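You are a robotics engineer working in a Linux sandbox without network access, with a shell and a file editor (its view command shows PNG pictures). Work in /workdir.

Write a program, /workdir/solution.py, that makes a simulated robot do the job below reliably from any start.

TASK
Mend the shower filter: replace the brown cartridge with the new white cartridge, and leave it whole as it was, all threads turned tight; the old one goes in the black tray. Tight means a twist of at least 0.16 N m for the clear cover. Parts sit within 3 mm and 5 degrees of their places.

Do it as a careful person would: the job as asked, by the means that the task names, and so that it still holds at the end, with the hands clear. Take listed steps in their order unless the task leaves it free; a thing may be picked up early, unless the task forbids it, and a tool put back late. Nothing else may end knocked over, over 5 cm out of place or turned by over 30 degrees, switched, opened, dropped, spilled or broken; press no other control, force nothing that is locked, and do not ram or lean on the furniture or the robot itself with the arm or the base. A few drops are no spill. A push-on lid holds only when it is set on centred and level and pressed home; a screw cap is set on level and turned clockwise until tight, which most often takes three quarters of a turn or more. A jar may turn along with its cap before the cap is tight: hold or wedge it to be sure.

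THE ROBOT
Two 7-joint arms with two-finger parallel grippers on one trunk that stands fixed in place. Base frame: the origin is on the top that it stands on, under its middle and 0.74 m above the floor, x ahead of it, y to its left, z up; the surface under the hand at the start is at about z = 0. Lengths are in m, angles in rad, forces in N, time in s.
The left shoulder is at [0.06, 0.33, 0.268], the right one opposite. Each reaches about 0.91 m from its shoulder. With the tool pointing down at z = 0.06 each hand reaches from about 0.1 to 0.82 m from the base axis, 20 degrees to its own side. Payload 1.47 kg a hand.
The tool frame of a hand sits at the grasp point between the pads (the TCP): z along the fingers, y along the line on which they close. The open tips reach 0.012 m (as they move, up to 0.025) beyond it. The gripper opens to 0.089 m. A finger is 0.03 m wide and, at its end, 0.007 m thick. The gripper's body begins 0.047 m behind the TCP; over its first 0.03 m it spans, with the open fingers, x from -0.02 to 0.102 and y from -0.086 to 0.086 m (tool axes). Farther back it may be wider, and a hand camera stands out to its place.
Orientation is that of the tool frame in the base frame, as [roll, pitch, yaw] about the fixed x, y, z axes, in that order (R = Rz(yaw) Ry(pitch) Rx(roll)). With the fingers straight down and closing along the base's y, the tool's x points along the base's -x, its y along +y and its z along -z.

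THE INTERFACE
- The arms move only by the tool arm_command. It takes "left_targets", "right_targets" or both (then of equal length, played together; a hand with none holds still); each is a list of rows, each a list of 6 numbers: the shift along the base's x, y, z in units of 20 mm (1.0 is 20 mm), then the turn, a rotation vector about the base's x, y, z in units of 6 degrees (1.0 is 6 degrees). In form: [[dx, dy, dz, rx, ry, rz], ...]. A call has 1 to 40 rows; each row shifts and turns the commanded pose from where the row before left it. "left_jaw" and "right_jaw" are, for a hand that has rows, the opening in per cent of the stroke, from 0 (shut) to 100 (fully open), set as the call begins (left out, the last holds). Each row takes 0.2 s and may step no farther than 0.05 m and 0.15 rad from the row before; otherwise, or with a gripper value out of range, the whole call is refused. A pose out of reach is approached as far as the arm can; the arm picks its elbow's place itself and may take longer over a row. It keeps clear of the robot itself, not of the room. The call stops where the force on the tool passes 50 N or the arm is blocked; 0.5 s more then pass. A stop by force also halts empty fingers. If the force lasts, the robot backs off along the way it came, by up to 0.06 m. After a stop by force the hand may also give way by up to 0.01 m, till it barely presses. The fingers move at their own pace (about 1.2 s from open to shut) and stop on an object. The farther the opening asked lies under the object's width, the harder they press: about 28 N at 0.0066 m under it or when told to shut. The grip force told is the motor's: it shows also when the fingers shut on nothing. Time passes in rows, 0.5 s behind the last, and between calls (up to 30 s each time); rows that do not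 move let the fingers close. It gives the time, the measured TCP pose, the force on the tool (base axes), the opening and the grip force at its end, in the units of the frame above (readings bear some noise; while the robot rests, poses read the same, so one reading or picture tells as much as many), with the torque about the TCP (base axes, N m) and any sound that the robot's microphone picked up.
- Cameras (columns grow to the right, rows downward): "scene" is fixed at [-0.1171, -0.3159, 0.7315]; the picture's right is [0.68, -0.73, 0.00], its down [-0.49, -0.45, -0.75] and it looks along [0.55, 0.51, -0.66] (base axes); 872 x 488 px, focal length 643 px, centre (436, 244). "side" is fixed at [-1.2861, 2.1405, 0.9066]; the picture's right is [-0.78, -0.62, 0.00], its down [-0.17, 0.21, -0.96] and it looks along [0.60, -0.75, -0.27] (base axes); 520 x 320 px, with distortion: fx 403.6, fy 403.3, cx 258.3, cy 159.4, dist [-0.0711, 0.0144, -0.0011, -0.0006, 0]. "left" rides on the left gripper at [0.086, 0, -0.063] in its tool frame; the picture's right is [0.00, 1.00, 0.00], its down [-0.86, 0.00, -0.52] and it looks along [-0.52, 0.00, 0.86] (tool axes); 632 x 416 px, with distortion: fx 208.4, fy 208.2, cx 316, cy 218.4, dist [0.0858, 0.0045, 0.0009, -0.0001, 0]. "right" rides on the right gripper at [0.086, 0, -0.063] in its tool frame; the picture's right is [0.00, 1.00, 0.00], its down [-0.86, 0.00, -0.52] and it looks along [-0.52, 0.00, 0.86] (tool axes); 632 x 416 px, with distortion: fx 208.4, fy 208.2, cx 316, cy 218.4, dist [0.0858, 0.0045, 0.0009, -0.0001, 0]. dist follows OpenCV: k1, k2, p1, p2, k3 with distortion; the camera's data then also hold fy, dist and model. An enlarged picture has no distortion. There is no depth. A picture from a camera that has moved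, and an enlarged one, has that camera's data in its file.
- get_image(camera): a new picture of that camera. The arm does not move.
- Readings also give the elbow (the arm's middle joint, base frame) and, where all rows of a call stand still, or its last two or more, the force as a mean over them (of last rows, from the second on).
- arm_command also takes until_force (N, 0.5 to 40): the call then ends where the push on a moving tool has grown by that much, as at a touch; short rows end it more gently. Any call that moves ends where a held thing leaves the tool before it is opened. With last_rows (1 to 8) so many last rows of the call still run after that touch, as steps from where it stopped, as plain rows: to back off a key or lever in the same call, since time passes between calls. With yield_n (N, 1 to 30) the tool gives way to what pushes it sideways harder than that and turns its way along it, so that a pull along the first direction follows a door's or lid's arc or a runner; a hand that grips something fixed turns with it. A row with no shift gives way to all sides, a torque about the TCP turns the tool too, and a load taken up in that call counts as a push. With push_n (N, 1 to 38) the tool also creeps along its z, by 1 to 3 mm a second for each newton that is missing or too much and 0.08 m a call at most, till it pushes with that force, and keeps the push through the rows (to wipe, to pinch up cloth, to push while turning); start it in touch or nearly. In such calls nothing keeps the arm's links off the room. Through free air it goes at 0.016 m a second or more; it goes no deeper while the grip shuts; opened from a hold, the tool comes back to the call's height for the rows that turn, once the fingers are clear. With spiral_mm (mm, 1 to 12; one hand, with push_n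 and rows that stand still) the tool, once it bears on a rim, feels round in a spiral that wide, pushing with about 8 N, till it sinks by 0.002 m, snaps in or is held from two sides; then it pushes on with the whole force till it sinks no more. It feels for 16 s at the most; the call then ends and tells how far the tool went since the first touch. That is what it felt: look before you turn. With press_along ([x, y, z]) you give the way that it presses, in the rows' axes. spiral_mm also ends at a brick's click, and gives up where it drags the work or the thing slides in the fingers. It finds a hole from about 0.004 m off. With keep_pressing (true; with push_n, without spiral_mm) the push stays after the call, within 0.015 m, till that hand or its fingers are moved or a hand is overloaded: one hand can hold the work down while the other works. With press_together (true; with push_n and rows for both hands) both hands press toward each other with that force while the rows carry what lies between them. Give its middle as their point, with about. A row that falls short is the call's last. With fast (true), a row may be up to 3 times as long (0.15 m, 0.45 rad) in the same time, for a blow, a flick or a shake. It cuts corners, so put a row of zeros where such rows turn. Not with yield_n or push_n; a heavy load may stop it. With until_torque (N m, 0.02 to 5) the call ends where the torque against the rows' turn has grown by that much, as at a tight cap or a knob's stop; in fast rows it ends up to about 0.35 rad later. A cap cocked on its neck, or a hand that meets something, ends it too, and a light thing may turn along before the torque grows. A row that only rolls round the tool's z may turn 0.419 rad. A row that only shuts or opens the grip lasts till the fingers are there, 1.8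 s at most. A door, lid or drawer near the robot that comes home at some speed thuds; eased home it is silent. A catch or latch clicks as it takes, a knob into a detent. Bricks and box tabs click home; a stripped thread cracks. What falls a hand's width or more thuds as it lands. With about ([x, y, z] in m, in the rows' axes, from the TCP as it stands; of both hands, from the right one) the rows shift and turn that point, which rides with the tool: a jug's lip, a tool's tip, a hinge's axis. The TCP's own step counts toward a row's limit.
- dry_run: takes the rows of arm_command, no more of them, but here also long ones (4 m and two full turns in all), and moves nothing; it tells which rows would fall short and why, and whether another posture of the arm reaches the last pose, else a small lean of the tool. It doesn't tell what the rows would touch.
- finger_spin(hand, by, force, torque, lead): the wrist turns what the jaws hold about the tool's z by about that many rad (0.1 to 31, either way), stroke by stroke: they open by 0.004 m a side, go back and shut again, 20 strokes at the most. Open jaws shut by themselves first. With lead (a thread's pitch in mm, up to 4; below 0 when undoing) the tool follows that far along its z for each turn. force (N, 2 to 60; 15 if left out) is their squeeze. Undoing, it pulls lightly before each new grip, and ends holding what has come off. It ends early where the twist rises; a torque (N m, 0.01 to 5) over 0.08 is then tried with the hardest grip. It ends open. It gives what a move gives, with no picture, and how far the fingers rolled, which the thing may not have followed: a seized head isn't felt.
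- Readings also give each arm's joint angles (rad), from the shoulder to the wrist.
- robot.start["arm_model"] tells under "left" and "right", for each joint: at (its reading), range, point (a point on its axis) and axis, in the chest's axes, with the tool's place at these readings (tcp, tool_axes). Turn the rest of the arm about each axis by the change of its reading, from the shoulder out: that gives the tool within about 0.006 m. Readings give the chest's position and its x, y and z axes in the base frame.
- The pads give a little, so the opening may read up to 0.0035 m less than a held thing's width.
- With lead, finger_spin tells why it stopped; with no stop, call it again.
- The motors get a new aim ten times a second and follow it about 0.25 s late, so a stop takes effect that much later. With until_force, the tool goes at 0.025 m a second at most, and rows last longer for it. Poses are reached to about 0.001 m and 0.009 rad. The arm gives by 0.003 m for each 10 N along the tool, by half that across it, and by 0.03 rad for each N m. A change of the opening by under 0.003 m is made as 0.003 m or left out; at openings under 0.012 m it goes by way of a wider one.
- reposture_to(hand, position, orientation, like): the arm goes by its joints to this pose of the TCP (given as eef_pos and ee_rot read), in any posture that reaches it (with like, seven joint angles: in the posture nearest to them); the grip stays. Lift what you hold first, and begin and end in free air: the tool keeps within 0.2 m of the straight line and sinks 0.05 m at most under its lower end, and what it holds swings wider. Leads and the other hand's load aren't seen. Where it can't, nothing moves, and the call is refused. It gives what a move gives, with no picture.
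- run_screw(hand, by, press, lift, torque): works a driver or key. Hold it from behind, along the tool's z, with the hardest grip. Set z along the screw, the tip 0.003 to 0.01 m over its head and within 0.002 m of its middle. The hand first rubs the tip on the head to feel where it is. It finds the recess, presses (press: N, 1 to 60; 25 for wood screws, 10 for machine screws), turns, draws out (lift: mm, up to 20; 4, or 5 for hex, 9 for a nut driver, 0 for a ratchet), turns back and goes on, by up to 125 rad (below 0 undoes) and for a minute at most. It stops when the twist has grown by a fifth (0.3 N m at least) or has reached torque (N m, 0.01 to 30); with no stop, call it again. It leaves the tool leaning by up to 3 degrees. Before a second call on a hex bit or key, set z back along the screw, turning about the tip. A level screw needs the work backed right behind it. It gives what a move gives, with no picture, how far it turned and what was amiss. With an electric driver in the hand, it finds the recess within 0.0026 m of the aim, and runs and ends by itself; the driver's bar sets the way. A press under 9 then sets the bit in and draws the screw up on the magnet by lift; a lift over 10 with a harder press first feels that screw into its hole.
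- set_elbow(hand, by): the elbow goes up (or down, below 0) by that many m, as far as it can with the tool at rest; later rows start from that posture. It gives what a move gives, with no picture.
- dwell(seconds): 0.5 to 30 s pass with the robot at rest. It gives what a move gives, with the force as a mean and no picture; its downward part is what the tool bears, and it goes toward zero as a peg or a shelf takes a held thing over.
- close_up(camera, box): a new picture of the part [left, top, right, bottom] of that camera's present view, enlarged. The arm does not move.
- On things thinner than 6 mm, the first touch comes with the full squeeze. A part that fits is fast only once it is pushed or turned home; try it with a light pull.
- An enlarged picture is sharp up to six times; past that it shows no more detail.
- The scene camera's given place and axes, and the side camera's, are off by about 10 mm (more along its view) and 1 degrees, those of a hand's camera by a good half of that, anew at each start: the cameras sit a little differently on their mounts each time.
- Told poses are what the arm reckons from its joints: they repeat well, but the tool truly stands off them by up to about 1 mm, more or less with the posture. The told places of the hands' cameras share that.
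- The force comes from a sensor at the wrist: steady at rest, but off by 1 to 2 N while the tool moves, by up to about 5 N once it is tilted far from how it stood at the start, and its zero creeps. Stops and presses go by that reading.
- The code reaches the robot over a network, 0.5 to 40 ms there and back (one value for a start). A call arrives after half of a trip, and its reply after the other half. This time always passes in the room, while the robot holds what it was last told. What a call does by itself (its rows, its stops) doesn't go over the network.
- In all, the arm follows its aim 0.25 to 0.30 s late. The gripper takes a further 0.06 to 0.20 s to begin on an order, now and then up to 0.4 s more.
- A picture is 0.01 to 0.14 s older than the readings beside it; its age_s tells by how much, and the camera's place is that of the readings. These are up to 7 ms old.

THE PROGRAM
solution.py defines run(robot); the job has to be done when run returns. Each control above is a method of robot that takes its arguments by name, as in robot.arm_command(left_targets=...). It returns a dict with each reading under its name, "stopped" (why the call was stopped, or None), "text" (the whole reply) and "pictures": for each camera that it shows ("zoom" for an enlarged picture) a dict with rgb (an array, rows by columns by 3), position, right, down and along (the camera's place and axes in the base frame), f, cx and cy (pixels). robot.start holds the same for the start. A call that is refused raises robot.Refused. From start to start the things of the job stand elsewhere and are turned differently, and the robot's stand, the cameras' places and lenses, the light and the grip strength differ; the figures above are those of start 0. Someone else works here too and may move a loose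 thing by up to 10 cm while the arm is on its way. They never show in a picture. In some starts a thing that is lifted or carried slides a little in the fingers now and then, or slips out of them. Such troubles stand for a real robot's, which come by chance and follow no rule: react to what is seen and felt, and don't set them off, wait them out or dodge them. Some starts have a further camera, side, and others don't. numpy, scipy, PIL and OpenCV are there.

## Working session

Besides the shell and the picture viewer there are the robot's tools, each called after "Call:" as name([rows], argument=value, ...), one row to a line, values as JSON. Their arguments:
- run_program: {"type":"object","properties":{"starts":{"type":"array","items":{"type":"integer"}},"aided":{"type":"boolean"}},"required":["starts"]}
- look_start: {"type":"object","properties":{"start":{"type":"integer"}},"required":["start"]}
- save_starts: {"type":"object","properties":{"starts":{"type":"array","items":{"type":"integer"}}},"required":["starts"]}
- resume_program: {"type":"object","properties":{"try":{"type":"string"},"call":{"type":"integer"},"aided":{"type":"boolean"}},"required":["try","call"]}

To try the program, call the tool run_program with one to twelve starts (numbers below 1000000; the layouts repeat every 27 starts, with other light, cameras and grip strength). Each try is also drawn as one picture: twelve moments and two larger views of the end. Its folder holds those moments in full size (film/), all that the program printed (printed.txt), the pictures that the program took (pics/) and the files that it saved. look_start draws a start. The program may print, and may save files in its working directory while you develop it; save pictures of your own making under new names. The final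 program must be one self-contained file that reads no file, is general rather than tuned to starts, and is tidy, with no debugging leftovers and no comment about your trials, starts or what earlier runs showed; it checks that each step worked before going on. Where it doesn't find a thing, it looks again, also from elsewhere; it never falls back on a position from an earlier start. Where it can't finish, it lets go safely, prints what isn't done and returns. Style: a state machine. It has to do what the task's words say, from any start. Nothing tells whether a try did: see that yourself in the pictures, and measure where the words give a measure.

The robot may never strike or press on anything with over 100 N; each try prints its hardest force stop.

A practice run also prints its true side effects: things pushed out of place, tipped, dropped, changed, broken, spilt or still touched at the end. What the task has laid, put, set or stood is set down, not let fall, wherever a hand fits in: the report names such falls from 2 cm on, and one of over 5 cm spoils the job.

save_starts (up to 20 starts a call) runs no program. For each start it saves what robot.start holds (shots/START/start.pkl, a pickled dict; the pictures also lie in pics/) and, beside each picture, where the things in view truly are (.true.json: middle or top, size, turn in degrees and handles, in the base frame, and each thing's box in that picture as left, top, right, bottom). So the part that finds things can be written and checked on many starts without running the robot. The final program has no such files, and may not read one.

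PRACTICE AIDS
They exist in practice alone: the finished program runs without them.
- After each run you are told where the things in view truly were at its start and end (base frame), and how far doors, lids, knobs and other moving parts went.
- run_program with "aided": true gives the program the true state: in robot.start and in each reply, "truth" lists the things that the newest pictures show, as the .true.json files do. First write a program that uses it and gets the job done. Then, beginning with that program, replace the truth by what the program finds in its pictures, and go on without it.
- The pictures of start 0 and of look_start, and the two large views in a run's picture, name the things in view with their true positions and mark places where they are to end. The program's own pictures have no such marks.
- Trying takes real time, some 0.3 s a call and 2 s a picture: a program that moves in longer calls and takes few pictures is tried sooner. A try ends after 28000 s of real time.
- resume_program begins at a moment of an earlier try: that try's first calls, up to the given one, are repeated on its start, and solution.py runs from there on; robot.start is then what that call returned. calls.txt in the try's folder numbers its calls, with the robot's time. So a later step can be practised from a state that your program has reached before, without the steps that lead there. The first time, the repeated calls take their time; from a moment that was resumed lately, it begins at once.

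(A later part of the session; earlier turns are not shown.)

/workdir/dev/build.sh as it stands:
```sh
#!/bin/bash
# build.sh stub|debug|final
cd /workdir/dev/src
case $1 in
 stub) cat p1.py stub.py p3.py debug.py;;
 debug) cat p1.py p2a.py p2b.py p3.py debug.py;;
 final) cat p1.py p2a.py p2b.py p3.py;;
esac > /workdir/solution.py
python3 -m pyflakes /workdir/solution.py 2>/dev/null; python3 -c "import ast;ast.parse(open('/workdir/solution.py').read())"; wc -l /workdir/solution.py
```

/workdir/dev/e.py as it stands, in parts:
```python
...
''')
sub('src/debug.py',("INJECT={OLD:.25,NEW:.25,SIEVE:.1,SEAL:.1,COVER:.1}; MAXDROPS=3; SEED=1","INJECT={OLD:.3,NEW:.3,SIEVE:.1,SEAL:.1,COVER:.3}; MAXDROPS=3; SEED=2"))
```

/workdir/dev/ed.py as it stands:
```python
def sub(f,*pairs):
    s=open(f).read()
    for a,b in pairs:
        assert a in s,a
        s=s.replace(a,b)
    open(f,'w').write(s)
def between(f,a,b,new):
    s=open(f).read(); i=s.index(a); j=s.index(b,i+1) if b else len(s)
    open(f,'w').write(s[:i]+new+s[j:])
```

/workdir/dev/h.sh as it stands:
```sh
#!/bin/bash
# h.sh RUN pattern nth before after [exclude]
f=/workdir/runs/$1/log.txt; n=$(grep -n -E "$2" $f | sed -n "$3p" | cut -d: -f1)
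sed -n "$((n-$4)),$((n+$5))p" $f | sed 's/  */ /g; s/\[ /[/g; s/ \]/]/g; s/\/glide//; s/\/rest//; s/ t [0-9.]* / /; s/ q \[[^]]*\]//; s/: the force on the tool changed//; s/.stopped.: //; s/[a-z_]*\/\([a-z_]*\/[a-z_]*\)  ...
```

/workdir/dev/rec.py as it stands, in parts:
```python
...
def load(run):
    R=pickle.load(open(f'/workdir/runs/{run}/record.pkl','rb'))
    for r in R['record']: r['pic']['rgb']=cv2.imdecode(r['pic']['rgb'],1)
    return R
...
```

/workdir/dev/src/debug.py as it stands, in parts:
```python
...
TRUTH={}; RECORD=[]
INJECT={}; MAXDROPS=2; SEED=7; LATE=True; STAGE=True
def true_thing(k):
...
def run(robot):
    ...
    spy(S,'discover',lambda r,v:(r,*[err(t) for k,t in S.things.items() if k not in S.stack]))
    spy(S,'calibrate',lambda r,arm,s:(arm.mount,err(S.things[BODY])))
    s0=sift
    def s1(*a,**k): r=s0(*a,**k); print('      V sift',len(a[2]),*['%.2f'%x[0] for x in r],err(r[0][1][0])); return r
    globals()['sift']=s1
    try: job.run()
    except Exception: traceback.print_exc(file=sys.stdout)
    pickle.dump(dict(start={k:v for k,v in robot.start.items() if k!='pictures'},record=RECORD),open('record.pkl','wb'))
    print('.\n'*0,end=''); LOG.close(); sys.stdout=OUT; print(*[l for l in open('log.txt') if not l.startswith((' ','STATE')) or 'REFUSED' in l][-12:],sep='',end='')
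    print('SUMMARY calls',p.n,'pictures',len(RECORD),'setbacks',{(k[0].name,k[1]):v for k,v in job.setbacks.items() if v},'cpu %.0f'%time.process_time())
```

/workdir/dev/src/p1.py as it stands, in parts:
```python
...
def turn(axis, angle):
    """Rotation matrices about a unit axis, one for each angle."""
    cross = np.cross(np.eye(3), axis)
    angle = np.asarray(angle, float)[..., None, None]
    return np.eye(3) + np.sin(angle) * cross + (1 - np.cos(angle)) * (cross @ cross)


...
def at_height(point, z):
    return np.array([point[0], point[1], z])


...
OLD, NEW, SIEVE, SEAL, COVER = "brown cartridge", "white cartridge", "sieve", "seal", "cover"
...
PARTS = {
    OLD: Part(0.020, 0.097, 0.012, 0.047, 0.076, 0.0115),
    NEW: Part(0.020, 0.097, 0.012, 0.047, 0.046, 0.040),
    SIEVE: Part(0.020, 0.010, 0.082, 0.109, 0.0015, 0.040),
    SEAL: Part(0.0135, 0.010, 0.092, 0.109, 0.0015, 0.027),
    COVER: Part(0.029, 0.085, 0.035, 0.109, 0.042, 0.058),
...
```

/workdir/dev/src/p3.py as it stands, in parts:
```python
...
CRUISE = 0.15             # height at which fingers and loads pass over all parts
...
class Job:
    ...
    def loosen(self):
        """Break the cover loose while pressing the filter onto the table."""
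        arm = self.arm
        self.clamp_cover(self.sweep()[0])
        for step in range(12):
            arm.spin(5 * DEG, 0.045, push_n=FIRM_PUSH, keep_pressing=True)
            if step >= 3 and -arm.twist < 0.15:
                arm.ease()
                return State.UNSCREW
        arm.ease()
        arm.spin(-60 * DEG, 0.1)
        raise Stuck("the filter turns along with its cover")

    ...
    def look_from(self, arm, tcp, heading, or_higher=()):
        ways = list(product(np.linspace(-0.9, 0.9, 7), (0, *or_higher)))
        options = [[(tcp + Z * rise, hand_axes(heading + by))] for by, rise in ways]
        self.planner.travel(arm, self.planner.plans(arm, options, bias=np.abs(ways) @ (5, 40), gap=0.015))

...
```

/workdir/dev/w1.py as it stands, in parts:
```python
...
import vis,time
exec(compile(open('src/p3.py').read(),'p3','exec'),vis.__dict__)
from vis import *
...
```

View /workdir/dev/m.png

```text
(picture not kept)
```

```bash
cd /workdir/dev; cat src/p2a.py
```

```text
# ------------------------------------------------------------------ shapes

# Looks against the table's grey: log of red/green, blue/green and brightness; then their spreads.
TINTS = {
    "brass": (0.2, -0.62, -0.3, 0.09, 0.28, 0.55), "wood": (0.21, -0.32, 0.0, 0.06, 0.12, 0.4),
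    "tan": (0.21, -0.44, -0.2, 0.06, 0.15, 0.4), "brown": (0.33, -0.42, -1.1, 0.09, 0.16, 0.5),
    "red": (0.95, -0.08, -0.8, 0.3, 0.16, 0.75), "black": (0.0, 0.02, -1.1, 0.08, 0.09, 0.42),
    "white": (0.02, -0.01, 0.38, 0.05, 0.07, 0.25), "steel": (0.04, -0.03, -0.1, 0.07, 0.1, 0.7),
    "glass": (-0.03, 0.01, -0.38, 0.06, 0.08, 0.35), "blue": (-0.12, 0.06, -0.35, 0.07, 0.05, 0.4),
    "grey": (0.0, 0.0, -0.05, 0.05, 0.07, 0.35), "paper": (0.03, -0.01, 0.2, 0.06, 0.08, 0.7),
}
# Turned parts in mm: walls (radius, from, to), rims (radius, height) and rings of a tint.
CARTRIDGE = ([(20, 1.2, 70), (6, 70, 95.8)], [(20, 1.2), (20, 7), (20, 63), (20, 70), (6, 70), (6, 95.8), (4.8, 97)])
TURNED = {
    OLD: (*CARTRIDGE, [(20, 20, "brown"), (20, 50, "brown"), (14, 70, "tan"), (10, 0, "tan")]),
    NEW: (*CARTRIDGE, [(20, 35, "steel"), (14, 70, "white"), (10, 0, "white")]),
    SIEVE: ([(20, 0, 10)], [(20, 0), (20, 10), (7.6, 0), (7.6, 10)], [(13, 0, "steel"), (13, 10, "steel")]),
    SEAL: ([(13.5, 0, 10)], [(13.5, 0), (13.5, 10), (7.6, 0), (7.6, 10)],
           [(10.5, 0, "red"), (13.5, 5, "red"), (10.5, 10, "red")]),
    COVER: ([(28.4, 0, 76), (29, 76, 82)], [(25, 0), (28.7, 0), (28.5, 15), (29, 76), (29, 82), (26, 85)],
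            [(29, 25, "blue"), (29, 55, "blue"), (15, 85, "steel")]),
    BODY: ([(29, 2, 35), (24, 35, 47)], [(29, 2), (29, 35), (24.3, 36), (24, 47), (21.5, 48)], []),
}
FULL_COVER = (*TURNED[COVER][:2], [(29, 40, "glass"), (15, 85, "steel")])
PORT = ([(12.3, 28, 36), (10, 36, 49)], [(10, 36), (10, 49), (7.5, 49)], [(10, 41, "brass"), (10, 45, "brass")])
PORT_HEIGHT = 0.0175
# The leaflet's border and ruled lines, in mm across and up the sheet, and spots of its print.
SHEET_LINES = [(-210, 0, 210, 0), (-210, 0, -210, 300), (210, 0, 210, 300), (-210, 300, 210, 300),
               (-200, 143, 50, 143), (-101, 12, -101, 240), (0, 143, 0, 240), (101, 143, 101, 240), (52, 12, 52, 125)]
SHEET_SPOTS = [(188, 259, "red"), (151, 209, "red"), (68, 66, "brass"), (185, 66, "brass")] + [
    (across, up, "paper") for across, up in product((-190, -85, 25, 195), (25, 235))]


def skin(kind):
    """Points all over the walls of a turned part, in its own axes."""
    ring = turn(Z, np.arange(20) * np.pi / 10) @ X
    return np.vstack([radius * ring + height * Z for radius, start, end in TURNED[kind][0]
                      for height in np.linspace(start, end, 2 + int((end - start) / 8))]) / 1000


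class Shape:
    """What shows of things: points of edges with their direction, spots of a tint, and round walls."""

    def __init__(self, things, step):
        self.step, self.edges, self.spots, self.walls = step, [], [], []
        closed = {BODY, COVER} <= {thing.kind for thing in things}
        for thing in things:
            if thing.kind not in TURNED:
                self.add_flat(thing)
            elif closed and thing.kind == COVER:
                self.add_turned(thing.foot, thing.axes, *FULL_COVER)
            elif not closed or thing.kind == BODY:
                self.add_turned(thing.foot, thing.axes, *TURNED[thing.kind])
            if thing.kind == BODY:
                for side in (-1, 1):
                    self.add_turned(thing.foot + thing.axes[:, 2] * PORT_HEIGHT,
                                    thing.axes @ turn(Y, side * np.pi / 2), *PORT)
        self.edges, self.spots = np.vstack(self.edges), np.vstack(self.spots)

    def add_flat(self, thing):
        if thing.kind == LEAFLET:
            sheet = np.array([X, unit(SHEET_TOP - SHEET_FOOT)]) / 1000
            lines = SHEET_FOOT + np.reshape(SHEET_LINES, (-1, 2, 2)) @ sheet
            spots = [(SHEET_FOOT + (across, up) @ sheet, tint) for across, up, tint in SHEET_SPOTS]
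        else:
            size, ring = np.array(TRAYS[thing.kind]), [(-1, -1), (1, -1), (1, 1), (-1, 1)]
            lines = [(size * (*ring[i - 1], z), size * (*ring[i], z)) for i in range(4) for z in (0.1, 0.9)]
            spots = [(size * (x, y, 0.5), "black" if thing.kind == SCRAP else "wood")
                     for x, y in product((-0.75, 0, 0.75), repeat=2)]
            spots += [(size * (x, y, 0) + 0.03 * np.array([x, y, 0]), "grey") for x, y in ((-1, 0), (1, 0), (0, -1), (0, 1))]
        for start, end in thing.foot + np.array(lines) @ thing.axes.T:
            points = np.linspace(start, end, 3 + int(norm(end - start) / (4 * self.step)))[1:-1]
            self.edges += [np.r_[point, unit(end - start)] for point in points]
        self.spots += [np.r_[thing.foot + thing.axes @ point, TINTS[tint]] for point, tint in spots]

    def add_turned(self, foot, axes, walls, rims, rings):
        def circle(radius, height, step):
            count = max(6, int(2 * np.pi * radius / 1000 / step))
            out = turn(Z, np.arange(count) * 2 * np.pi / count) @ X @ axes.T
            return foot + (radius * out + height * axes[:, 2]) / 1000, np.cross(axes[:, 2], out)

        for radius, start, end in np.array(walls) / 1000:
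            self.walls.append((foot + axes[:, 2] * start, axes[:, 2], end - start, radius * np.linalg.det(axes)))
        self.edges += [np.hstack(circle(*rim, self.step)) for rim in rims]
        for radius, height, tint in rings:
            self.spots += [np.r_[point, TINTS[tint]] for point in circle(radius, height, 0.011)[0]]

    def outline(self, eye):
        """Points and directions of all edges, with the walls' flanks, for each place of the eye."""
        found = [np.broadcast_to(self.edges, eye.shape[:-1] + self.edges.shape)]
        for base, axis, length, radius in self.walls:
            out = eye - base - ((eye - base) @ axis)[..., None] * axis
            cosine = radius / np.maximum(norm(out), radius)[..., None]
            count = int(length / self.step + 0.3)
            for side in (-1, 1):
                flank = base + radius * (cosine * unit(out) + side * np.sqrt(1 - cosine ** 2) * np.cross(axis, unit(out)))
                points = flank[..., None, :] + np.outer((np.arange(count) + 0.5) * length / max(count, 1), axis)
                found.append(np.concatenate([points, np.broadcast_to(axis, points.shape)], -1))
        found = np.concatenate(found, -2)
        return found[..., :3], found[..., 3:]

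    def shows(self, points, eye):
        """Whether no wall stands between each point and the eye."""
        ray = eye[..., None, :] - points
        free = np.ones(ray.shape[:-1], bool)
        for base, axis, length, radius in self.walls:
            start = points - base
            height, climb = start @ axis, ray @ axis + 1e-9
            a = dot(ray, ray) - climb ** 2 + 1e-12
            b = (dot(start, ray) - height * climb) / a
            c = (dot(start, start) - height ** 2 - (radius - 0.0002) ** 2) / a
            half = np.sqrt(np.maximum(b * b - c, 0))
            middle, span = (length / 2 - height) / climb, (length / 2 - 0.0001) / np.abs(climb)
            free &= np.maximum(np.maximum(-b - half, middle - span), 0) >= np.minimum(half - b, middle + span)
        return free


# ---------------------------------------------------------------- pictures

def grid(middle, reach, step):
    """Points on the table round a middle."""
    x, y = np.meshgrid(*(step * np.arange(-int(r / step), int(r / step) + 1) for r in np.broadcast_to(reach, 2)))
    return at_height(middle, 0) + np.c_[x.ravel(), y.ravel(), 0 * x.ravel()]


def look_up(image, pixels, *layer):
    column, row = (np.clip(pixels[..., i] + 0.5, 0, image.shape[1 - i] - 1).astype(int) for i in (0, 1))
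    return image[(row, column, *layer)]


WORKPLACE = (0.42, 0.0), (0.36, 0.55)  # middle and reach of the table's part where things may stand
TABLE = grid(*WORKPLACE, 0.03)


class View:
    """A picture of a hand camera."""

    def __init__(self, arm, picture, balls):
        self.arm, self.picture, self.balls = arm, picture, balls
        self.hand = arm.tcp, arm.axes
        self.size = np.array(picture["rgb"].shape[1::-1])
        self.rgb = cv2.GaussianBlur(np.float32(picture["rgb"]), (0, 0), 1.0)
        self.focal = np.array([picture["f"], picture.get("fy", picture["f"])])
        self.centre = np.array([picture["cx"], picture["cy"]])
        self.dist = picture.get("dist", np.zeros(5))
        tone = np.sqrt(self.rgb + 40)
        self.slopes = [cv2.Sobel(tone, -1, *way, scale=1 / 8) for way in ((1, 0), (0, 1))]
        self.grain = np.median(norm(self.slopes[0][::3, ::3]))

    @property
    def pose(self):
        told = np.array([self.picture[name] for name in ("right", "down", "along")]).T
        return (self.picture["position"] + told @ self.arm.mount[:3],
                told @ Rotation.from_rotvec(self.arm.mount[3:]).as_matrix())

    @cached_property
    def rays(self):
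        """The line of sight for each square of 8 pixels."""
        pixels = np.dstack(np.meshgrid(*(np.arange(4.0, size + 4, 8) for size in self.size)))
        flat = cv2.undistortPoints(((pixels - self.centre) / self.focal).reshape(-1, 2), np.eye(3), self.dist)
        return unit(np.insert(flat.reshape(pixels.shape), 2, 1.0, -1)) @ self.pose[1].T

    @cached_property
    def depths(self):
        """How far each line of sight is free of the robot."""
        middles, radii = self.balls[:, :3] - self.pose[0], self.balls[:, 3] + 0.003
        along = self.rays @ middles.T
        return np.where((dot(middles, middles) - along ** 2 < radii ** 2) & (along > 0.05), along, np.inf).min(-1)

    @cached_property
    def tints(self):
        """The picture in the terms of TINTS."""
        red, green, blue = np.log(self.rgb + 3).transpose(2, 0, 1)
        tints = np.dstack([red - green, blue - green, green])
        pixels = self.project(TABLE)
        return tints - np.median(look_up(tints, pixels[self.sees(TABLE, pixels)]), 0)

    @cached_property
    def gaps(self):
        """The distance from each pixel to the nearest edge, for each of eight directions of the normal."""
        best = np.argmax(self.slopes[0] ** 2 + self.slopes[1] ** 2, -1)[..., None]
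        dx, dy = (np.take_along_axis(slope, best, -1)[..., 0] / self.grain for slope in self.slopes)
        edges, angle = cv2.Canny(np.int16(10 * dx), np.int16(10 * dy), 25, 45, L2gradient=True) > 0, np.arctan2(dy, dx)
        return np.dstack([cv2.distanceTransform(np.uint8(~edges | (np.abs(np.sin(angle - way)) > 0.35)), cv2.DIST_L2, 3)
                          for way in np.arange(8) * np.pi / 8])

    def project(self, points):
        eye, axes = self.pose
        local = (points - eye) @ axes
        flat = np.clip(local[..., :2] / np.maximum(local[..., 2:], 1e-3), -3, 3)
        k1, k2, p1, p2, _ = self.dist
        r2, skew = dot(flat, flat)[..., None], np.array([p2, p1])
        return self.centre + self.focal * (flat * (1 + r2 * (k1 + k2 * r2) + 2 * (flat @ skew)[..., None]) + r2 * skew)

    def frame(self, points, margin):
        """A box round points as the camera sees them from where its hand is now."""
        points = (points[:, None] + margin * np.array([X, Y, -X, -Y])).reshape(-1, 3)
        pixels = self.project((points - self.arm.tcp) @ self.arm.axes @ self.hand[1].T + self.hand[0])
        low, high = np.clip([pixels.min(0), pixels.max(0)], 0, self.size)
        half = np.maximum(high - low, self.size / 6) / 2
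        middle = np.clip((low + high) / 2, half, self.size - half)
        return np.r_[middle - half, middle + half].astype(int).tolist()

    def blank(self, leaflet):
        """End the lines of sight at the leaflet, whose print shows things that are not there."""
        slope = SHEET_TOP - SHEET_FOOT
        to_sheet = leaflet.axes @ np.linalg.inv([X * SHEET_HALF, slope / 2, np.cross(X, slope)])
        eye = (self.pose[0] - leaflet.foot - leaflet.axes @ (SHEET_FOOT + slope / 2)) @ to_sheet
        rays = self.rays @ to_sheet
        depths = -eye[2] / rays[..., 2]
        hit = (depths > 0) & (np.abs(eye + rays * depths[..., None]).max(-1) < 1)
        self.depths[hit] = np.minimum(self.depths, depths + 0.005)[hit]

    def sees(self, points, pixels):
        inside = (np.abs(pixels - self.size / 2) < self.size / 2 - 3).all(-1)
        return inside & (norm(points - self.pose[0]) < look_up(self.depths, pixels / 8 - 0.5))

    def trace(self, shape):
        """Pixels of a shape's outline, their normals, and which of them show."""
        eye = self.pose[0]
        points, directions = shape.outline(eye)
        pixels = self.project(points)
        normals = unit(self.project(points + 1e-4 * directions) - pixels)[:, ::-1] * (1, -1)
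        return pixels, normals, shape.shows(points, eye) & self.sees(points, pixels)

    def colouring(self, shape, feet, axes, hastily):
        """How much better than the bare table the picture suits a shape's tints, for each pose."""
        points = shape.spots[:, :3] @ inverse(axes) + feet[:, None]
        pixels, wanted, spread = self.project(points), shape.spots[:, 3:6], shape.spots[:, 6:]
        suits, bare = (np.exp(-0.5 * norm((tints - wanted) / spread) ** 2) for tints in (look_up(self.tints, pixels), 0))
        facing = suits >= 0 if hastily else shape.shows(shape.spots[:, :3], apply(inverse(axes), self.pose[0] - feet))
        return ((suits - bare) * (facing & self.sees(points, pixels))).sum(1) / np.maximum(facing.sum(1), 1)

    def edging(self, shape, feet, axes, slack):
        """How much of a shape's outline lies near edges, and how much of it is in view, for each pose."""
        eye = apply(inverse(axes), self.pose[0] - feet)
        local, directions = shape.outline(eye)
        points = local @ inverse(axes) + feet[:, None]
        pixels = self.project(points)
        run = self.project(points + 1e-4 * directions @ inverse(axes)) - pixels
        way = np.rint(np.arctan2(run[..., 1], run[..., 0]) * 8 / np.pi).astype(int)
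        blur = 0.8 + slack * self.focal[0] / norm(points - self.pose[0])
        along, athwart = (np.exp(-0.5 * (look_up(self.gaps, pixels, (way + by) % 8) / blur) ** 2) for by in (4, 0))
        facing = shape.shows(local, eye)
        share = (facing & self.sees(points, pixels)) / np.maximum(facing.sum(1), 1)[:, None]
        return dot(along - 0.5 * athwart - 0.1, share), share.sum(1)

    def crossings(self, pixels, normals, offsets):
        """How clear an edge is at each offset along each normal, and where exactly it lies."""
        tangents = normals[:, ::-1] * (1, -1)
        line = np.float32(pixels[:, None] + offsets[:, None] * normals[:, None])
        dx, dy = (np.mean([cv2.remap(slope, line + np.float32(aside * tangents[:, None]), None, cv2.INTER_LINEAR)
                           for aside in (-2, 0, 2)], 0) for slope in self.slopes)
        across, along = (norm(dx * way[:, 0, None, None] + dy * way[:, 1, None, None]) for way in (normals, tangents))
        before, after = np.roll(across, 1, 1), np.roll(across, -1, 1)
        peak = (across > before) & (across >= after) & (across > 2 * along)
        exact = offsets + peak * 0.5 * (after - before) / np.maximum(2 * across - before - after, 1e-9)
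        return peak * across ** 3 / (across ** 3 + (3 * self.grain) ** 3), exact

    def match(self, placed, spread, expected=0.0, step=0.002):
        """Find the offsets for which the outline of placed(offsets) lies on edges, and how much of it does."""
        random, best = np.random.default_rng(0), np.zeros(len(spread))
        for rough in (True, False):
            origin = best
            pixels, normals, shown = self.trace(Shape(placed(expected + origin * spread), step))
            if shown.mean() < 0.15:
                return expected + best * spread, 0.0
            moved = [self.project(Shape(placed(expected + (origin + nudge) * spread), step).outline(self.pose[0])[0])
                     for nudge in 0.01 * np.eye(len(best))]
            rates = dot(moved - pixels, normals).T[shown] / 0.01
            reach = int(np.clip(2.5 * rough * np.percentile(norm(rates), 90), 6, 120))
            clear, exact = self.crossings(pixels[shown], normals[shown], np.arange(-reach, reach + 1.0))
            tries, width = best[None], 1.0
            while rough and width * reach > 3:
                blur = max(width * reach / 14, 1.0)
                near = cv2.GaussianBlur(cv2.dilate(clear, np.ones((1, 2 * int(blur) + 1))), (0, 1), blur)
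                tries = np.vstack([tries, random.choice(tries, 1500) + random.normal(0, width, (1500, len(best)))])
                columns = np.clip(np.rint(tries @ rates.T).astype(int) + reach, 0, 2 * reach)
                merit = near[np.arange(len(rates)), columns].mean(1) - 0.004 * dot(tries, tries)
                tries, width = tries[np.argsort(-merit)[:60]], width / 2.2
            best = tries[0]
            for blur in (2.5, 2.0, 1.5, 1.2, 1.2):
                miss = exact - (rates @ (best - origin))[:, None]
                pull = clear * np.exp(-0.5 * (miss / blur) ** 2)
                weights = pull / (pull.sum(1, keepdims=True) + 0.2)
                best = best + np.linalg.solve((rates.T * weights.sum(1)) @ rates + 4 * np.eye(len(best)),
                                              rates.T @ dot(weights, miss) - 4 * best)
        return expected + best * spread, pull.max(1).mean()


def sift(views, group, feet, axes, step, count=1, askew=False, ground=None):
    """The likeliest places of a group of things, with their scores, near given poses of its first thing.

    With askew it may also tilt, and with ground, which gives the height under points, it rests on that.
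    """
    first, random = group[0], np.random.default_rng(0)
    shape = Shape([thing.moved(-first.foot, first.axes.T, first.foot) for thing in group], 0.008)
    middle = (first.middle - first.foot) @ first.axes

    def best(feet, axes, slack, keep):
        scores, feet = np.zeros(len(feet)), feet.copy()
        for view, some in product(views, np.array_split(np.arange(len(feet)), 1 + len(feet) // 500)):
            if ground and slack:
                points = skin(first.kind) @ inverse(axes[some]) + feet[some, None]
                feet[some, 2] += (ground(points) - points[..., 2]).max(1)
            scores[some] += view.colouring(shape, feet[some], axes[some], hastily=not slack)
            scores[some] += slack and view.edging(shape, feet[some], axes[some], slack)[0]
        order = np.argsort(-scores)[:keep]
        return scores[order], feet[order], axes[order]

    if first.kind != LEAFLET:  # its paper may be lighter or darker than the table
        _, feet, axes = best(feet, axes, 0, 12000)
    _, feet, axes = best(feet, axes, step / 2, 300)
    found = []
    while len(feet) and len(found) < 2 * count + 1:
        foot, turned = feet[:1], axes[:1]
        for width in np.repeat([1.0, 0.5, 0.25], 1 + askew):
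            nudges = np.vstack([np.zeros(6), random.normal(0, 0.6 * width, (200 if askew else 80, 6))])
            nudges *= (step, step, step * askew, 0.2 * askew, 0.2 * askew, 0.12)
            turns = Rotation.from_rotvec(nudges[:, 3:]).as_matrix() @ turned
            score, foot, turned = best(foot + nudges[:, :3] + (turned - turns) @ middle, turns, width * step / 3, 1)
        found.append((score[0], [t.moved(foot[0] - first.foot, turned[0] @ first.axes.T, first.foot) for t in group]))
        apart = (norm(feet - feet[0]) > 2.5 * step) | (np.abs(axes - axes[0]).max((1, 2)) > 0.6)
        feet, axes = feet[apart], axes[apart]
    return sorted(found, key=lambda place: -place[0])[:count]
```

```bash
cd /workdir/dev; python3 - <<'E'
from ed import *
sub('src/p3.py',('''        arm = self.arm
        height = CRUISE + (PARTS[arm.load.kind].height if arm.load else 0.025)
        self.look_from(arm, at_height(self.things[name].middle, height), arm.heading, (0.1, 0.2))
''','''        arm, tcp = self.arm, at_height(self.things[name].middle, CRUISE + 0.025)
        if arm.load:  # it would hide what is right under the hand
            aside = turn(Z, arm.heading) @ Y
            tcp += 0.07 * Z + aside * np.copysign(0.13, aside @ (arm.shoulder - tcp))
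        self.look_from(arm, tcp, arm.heading, or_higher=(0.1, 0.2))
'''))
E
./h.sh 053_start5436 "STAGING" 1 0 18; ./h.sh 053_start5459 "STAGING" 1 0 16;  ./h.sh 053_start5441 "STAGING" 1 0 16
```

```text
STAGING cover
 #83 travel/swing l [0.3971 0.1507 0.1992] F [0.1 -0.3 -1.4] Mz 0.0 w 0.0572 27.0 
 T clear cover [0.396, 0.168, 0.192] 28.0 70
 V inspect fit 0.68 0.68 cover e[0.4 0. -0.] tilt 70/70 load [-0.001 0.0002 0.0612] [0.0038 -0.0052 -1.]
 #85 set_down/settle l [0.3955 0.1769 0.1993] F [0.3 -0.5 -1.1] Mz 0.04 w 0.0572 27.1 
 #86 set_down/feel l [0.3959 0.1771 0.0628] F [0.2 -0.1 -0.9] Mz 0.03 w 0.0572 27.2 
 #87 set_down/feel l [0.396 0.1772 0.0491] F [0.2 -0.3 0.] Mz 0.03 w 0.0572 26.9 {'row 9 ( '}
 #88 set_down/feel l [0.3961 0.177 0.049] F [0.4 -0.2 0.] Mz 0.06 w 0.0572 27.5 {'row 3 ( '}
 #89 release/jaw l [0.3961 0.177 0.049] F [0.3 -0.2 -0.1] Mz 0.04 w 0.0723 0.0 
 #90 release/rise l [0.3957 0.1772 0.1746] F [0.2 -0.3 -0.7] Mz 0.02 w 0.0723 0.1 
 #91 view_from_above/travel/swing l [0.3952 0.1949 0.1747] F [0. -0.3 -0.3] Mz 0.01 w 0.0723 0.1 
 T clear cover [0.398, 0.193, 0.029] 4.0 90
 V sight fit 0.41 cover e[-0. 1.8 0.2] tilt 83/90 
decide: the cover is not at its place
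STATE recover cover left cpu 18
STATE search cover left cpu 18
STAGING cover
 #92 travel/swing l [0.4186 0.0189 0.198] F [0. -0.1 -0.6] Mz 0.03 w 0.058 27.0 
 T clear cover [0.416, 0.039, 0.192] 52.0 70
 V inspect fit 0.68 0.68 cover e[-0. -0.1 -0.] tilt 70/70 load [0.0013 0.0001 0.0635] [-0.0013 -0.0032 -1.]
 #94 set_down/settle l [0.4145 0.0451 0.1969] F [-0.2 0. -0.5] Mz -0.01 w 0.058 26.8 
 #95 set_down/feel l [0.4148 0.0448 0.0614] F [-0.4 -0.3 -0.4] Mz -0.04 w 0.058 26.9 
 #96 set_down/feel l [0.4146 0.0445 0.0479] F [-0.3 -0.4 1.] Mz -0.04 w 0.058 26.8 {'row 9 ( '}
 #97 set_down/feel l [0.4144 0.0444 0.0478] F [-0.5 -0.3 0.9] Mz -0.01 w 0.058 26.6 {'row 3 ( '}
 #98 release/jaw l [0.4144 0.0444 0.0478] F [0. -0.2 0.4] Mz 0.01 w 0.072 0.0 
 #99 release/rise l [0.415 0.0445 0.1744] F [-0.1 0.1 0.2] Mz 0.0 w 0.072 0.1 
 #100 view_from_above/travel/swing l [0.4111 0.0641 0.1747] F [0.1 -0.1 0.2] Mz 0.0 w 0.072 0.1 
 T clear cover [0.408, 0.054, 0.029] 8.0 90
 V sight fit 0.29 cover e[-0.9 8.7 2.3] tilt 84/90 
decide: the cover is not at its place
STAGING white cartridge
 #195 travel/swing l [0.4422 -0.0237 0.1913] F [-0.1 -0.1 1.7] Mz 0.0 w 0.0396 26.9 
 T white cartridge [0.445, -0.043, 0.186] -158.0 70
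 V inspect fit 0.71 0.72 white e[-0.3 -0.3 -1.] tilt 71/70 load [0.0014 -0.0002 0.0693] [-0.011 0.001 -0.9999]
 #197 set_down/settle l [0.4454 -0.0488 0.1909] F [-0.1 -0.5 1.8] Mz 0.01 w 0.0396 26.9 
 #198 set_down/feel l [0.446 -0.0486 0.0547] F [-0.1 -0.3 1.9] Mz -0.01 w 0.0396 26.9 
 #199 set_down/feel l [0.4452 -0.0491 0.0403] F [0.2 -0.4 2.4] Mz -0.01 w 0.0396 26.8 {'row 10 )'}
 #200 set_down/feel l [0.4454 -0.0491 0.0401] F [0.3 -0.3 2.8] Mz -0.01 w 0.0396 26.8 {'row 3 ( '}
 #201 release/jaw l [0.445 -0.0484 0.0401] F [-0.1 -0.3 2.2] Mz 0.0 w 0.0544 0.0 
 #202 release/rise l [0.4453 -0.0488 0.1746] F [-0.3 -0.4 1.7] Mz 0.02 w 0.0544 0.0 
 #203 look_from/swing/swing l [0.3707 -0.0733 0.1358] F [-1.5 -0.3 0.8] Mz 0.07 w 0.0544 0.0 
 #204 look_from/swing/swing l [0.448 -0.0692 0.1752] F [-0.4 -0.8 -0.1] Mz -0.03 w 0.0544 0.3 
 T white cartridge [0.448, -0.066, 0.02] -173.0 90
```

```bash
cd /workdir/dev; python3 - <<'E'
from ed import *
sub('src/debug.py',("INJECT={}; MAXDROPS=2; SEED=7; LATE=True; STAGE=True","INJECT={OLD:.15,NEW:.3,SIEVE:.08,SEAL:.04,COVER:.1}; MAXDROPS=3; SEED=8; LATE=False; STAGE=False"),
("or 'REFUSED' in l][-12:]","][-14:]"))
E
./build.sh debug
```

```text
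2070 /workdir/solution.py
```

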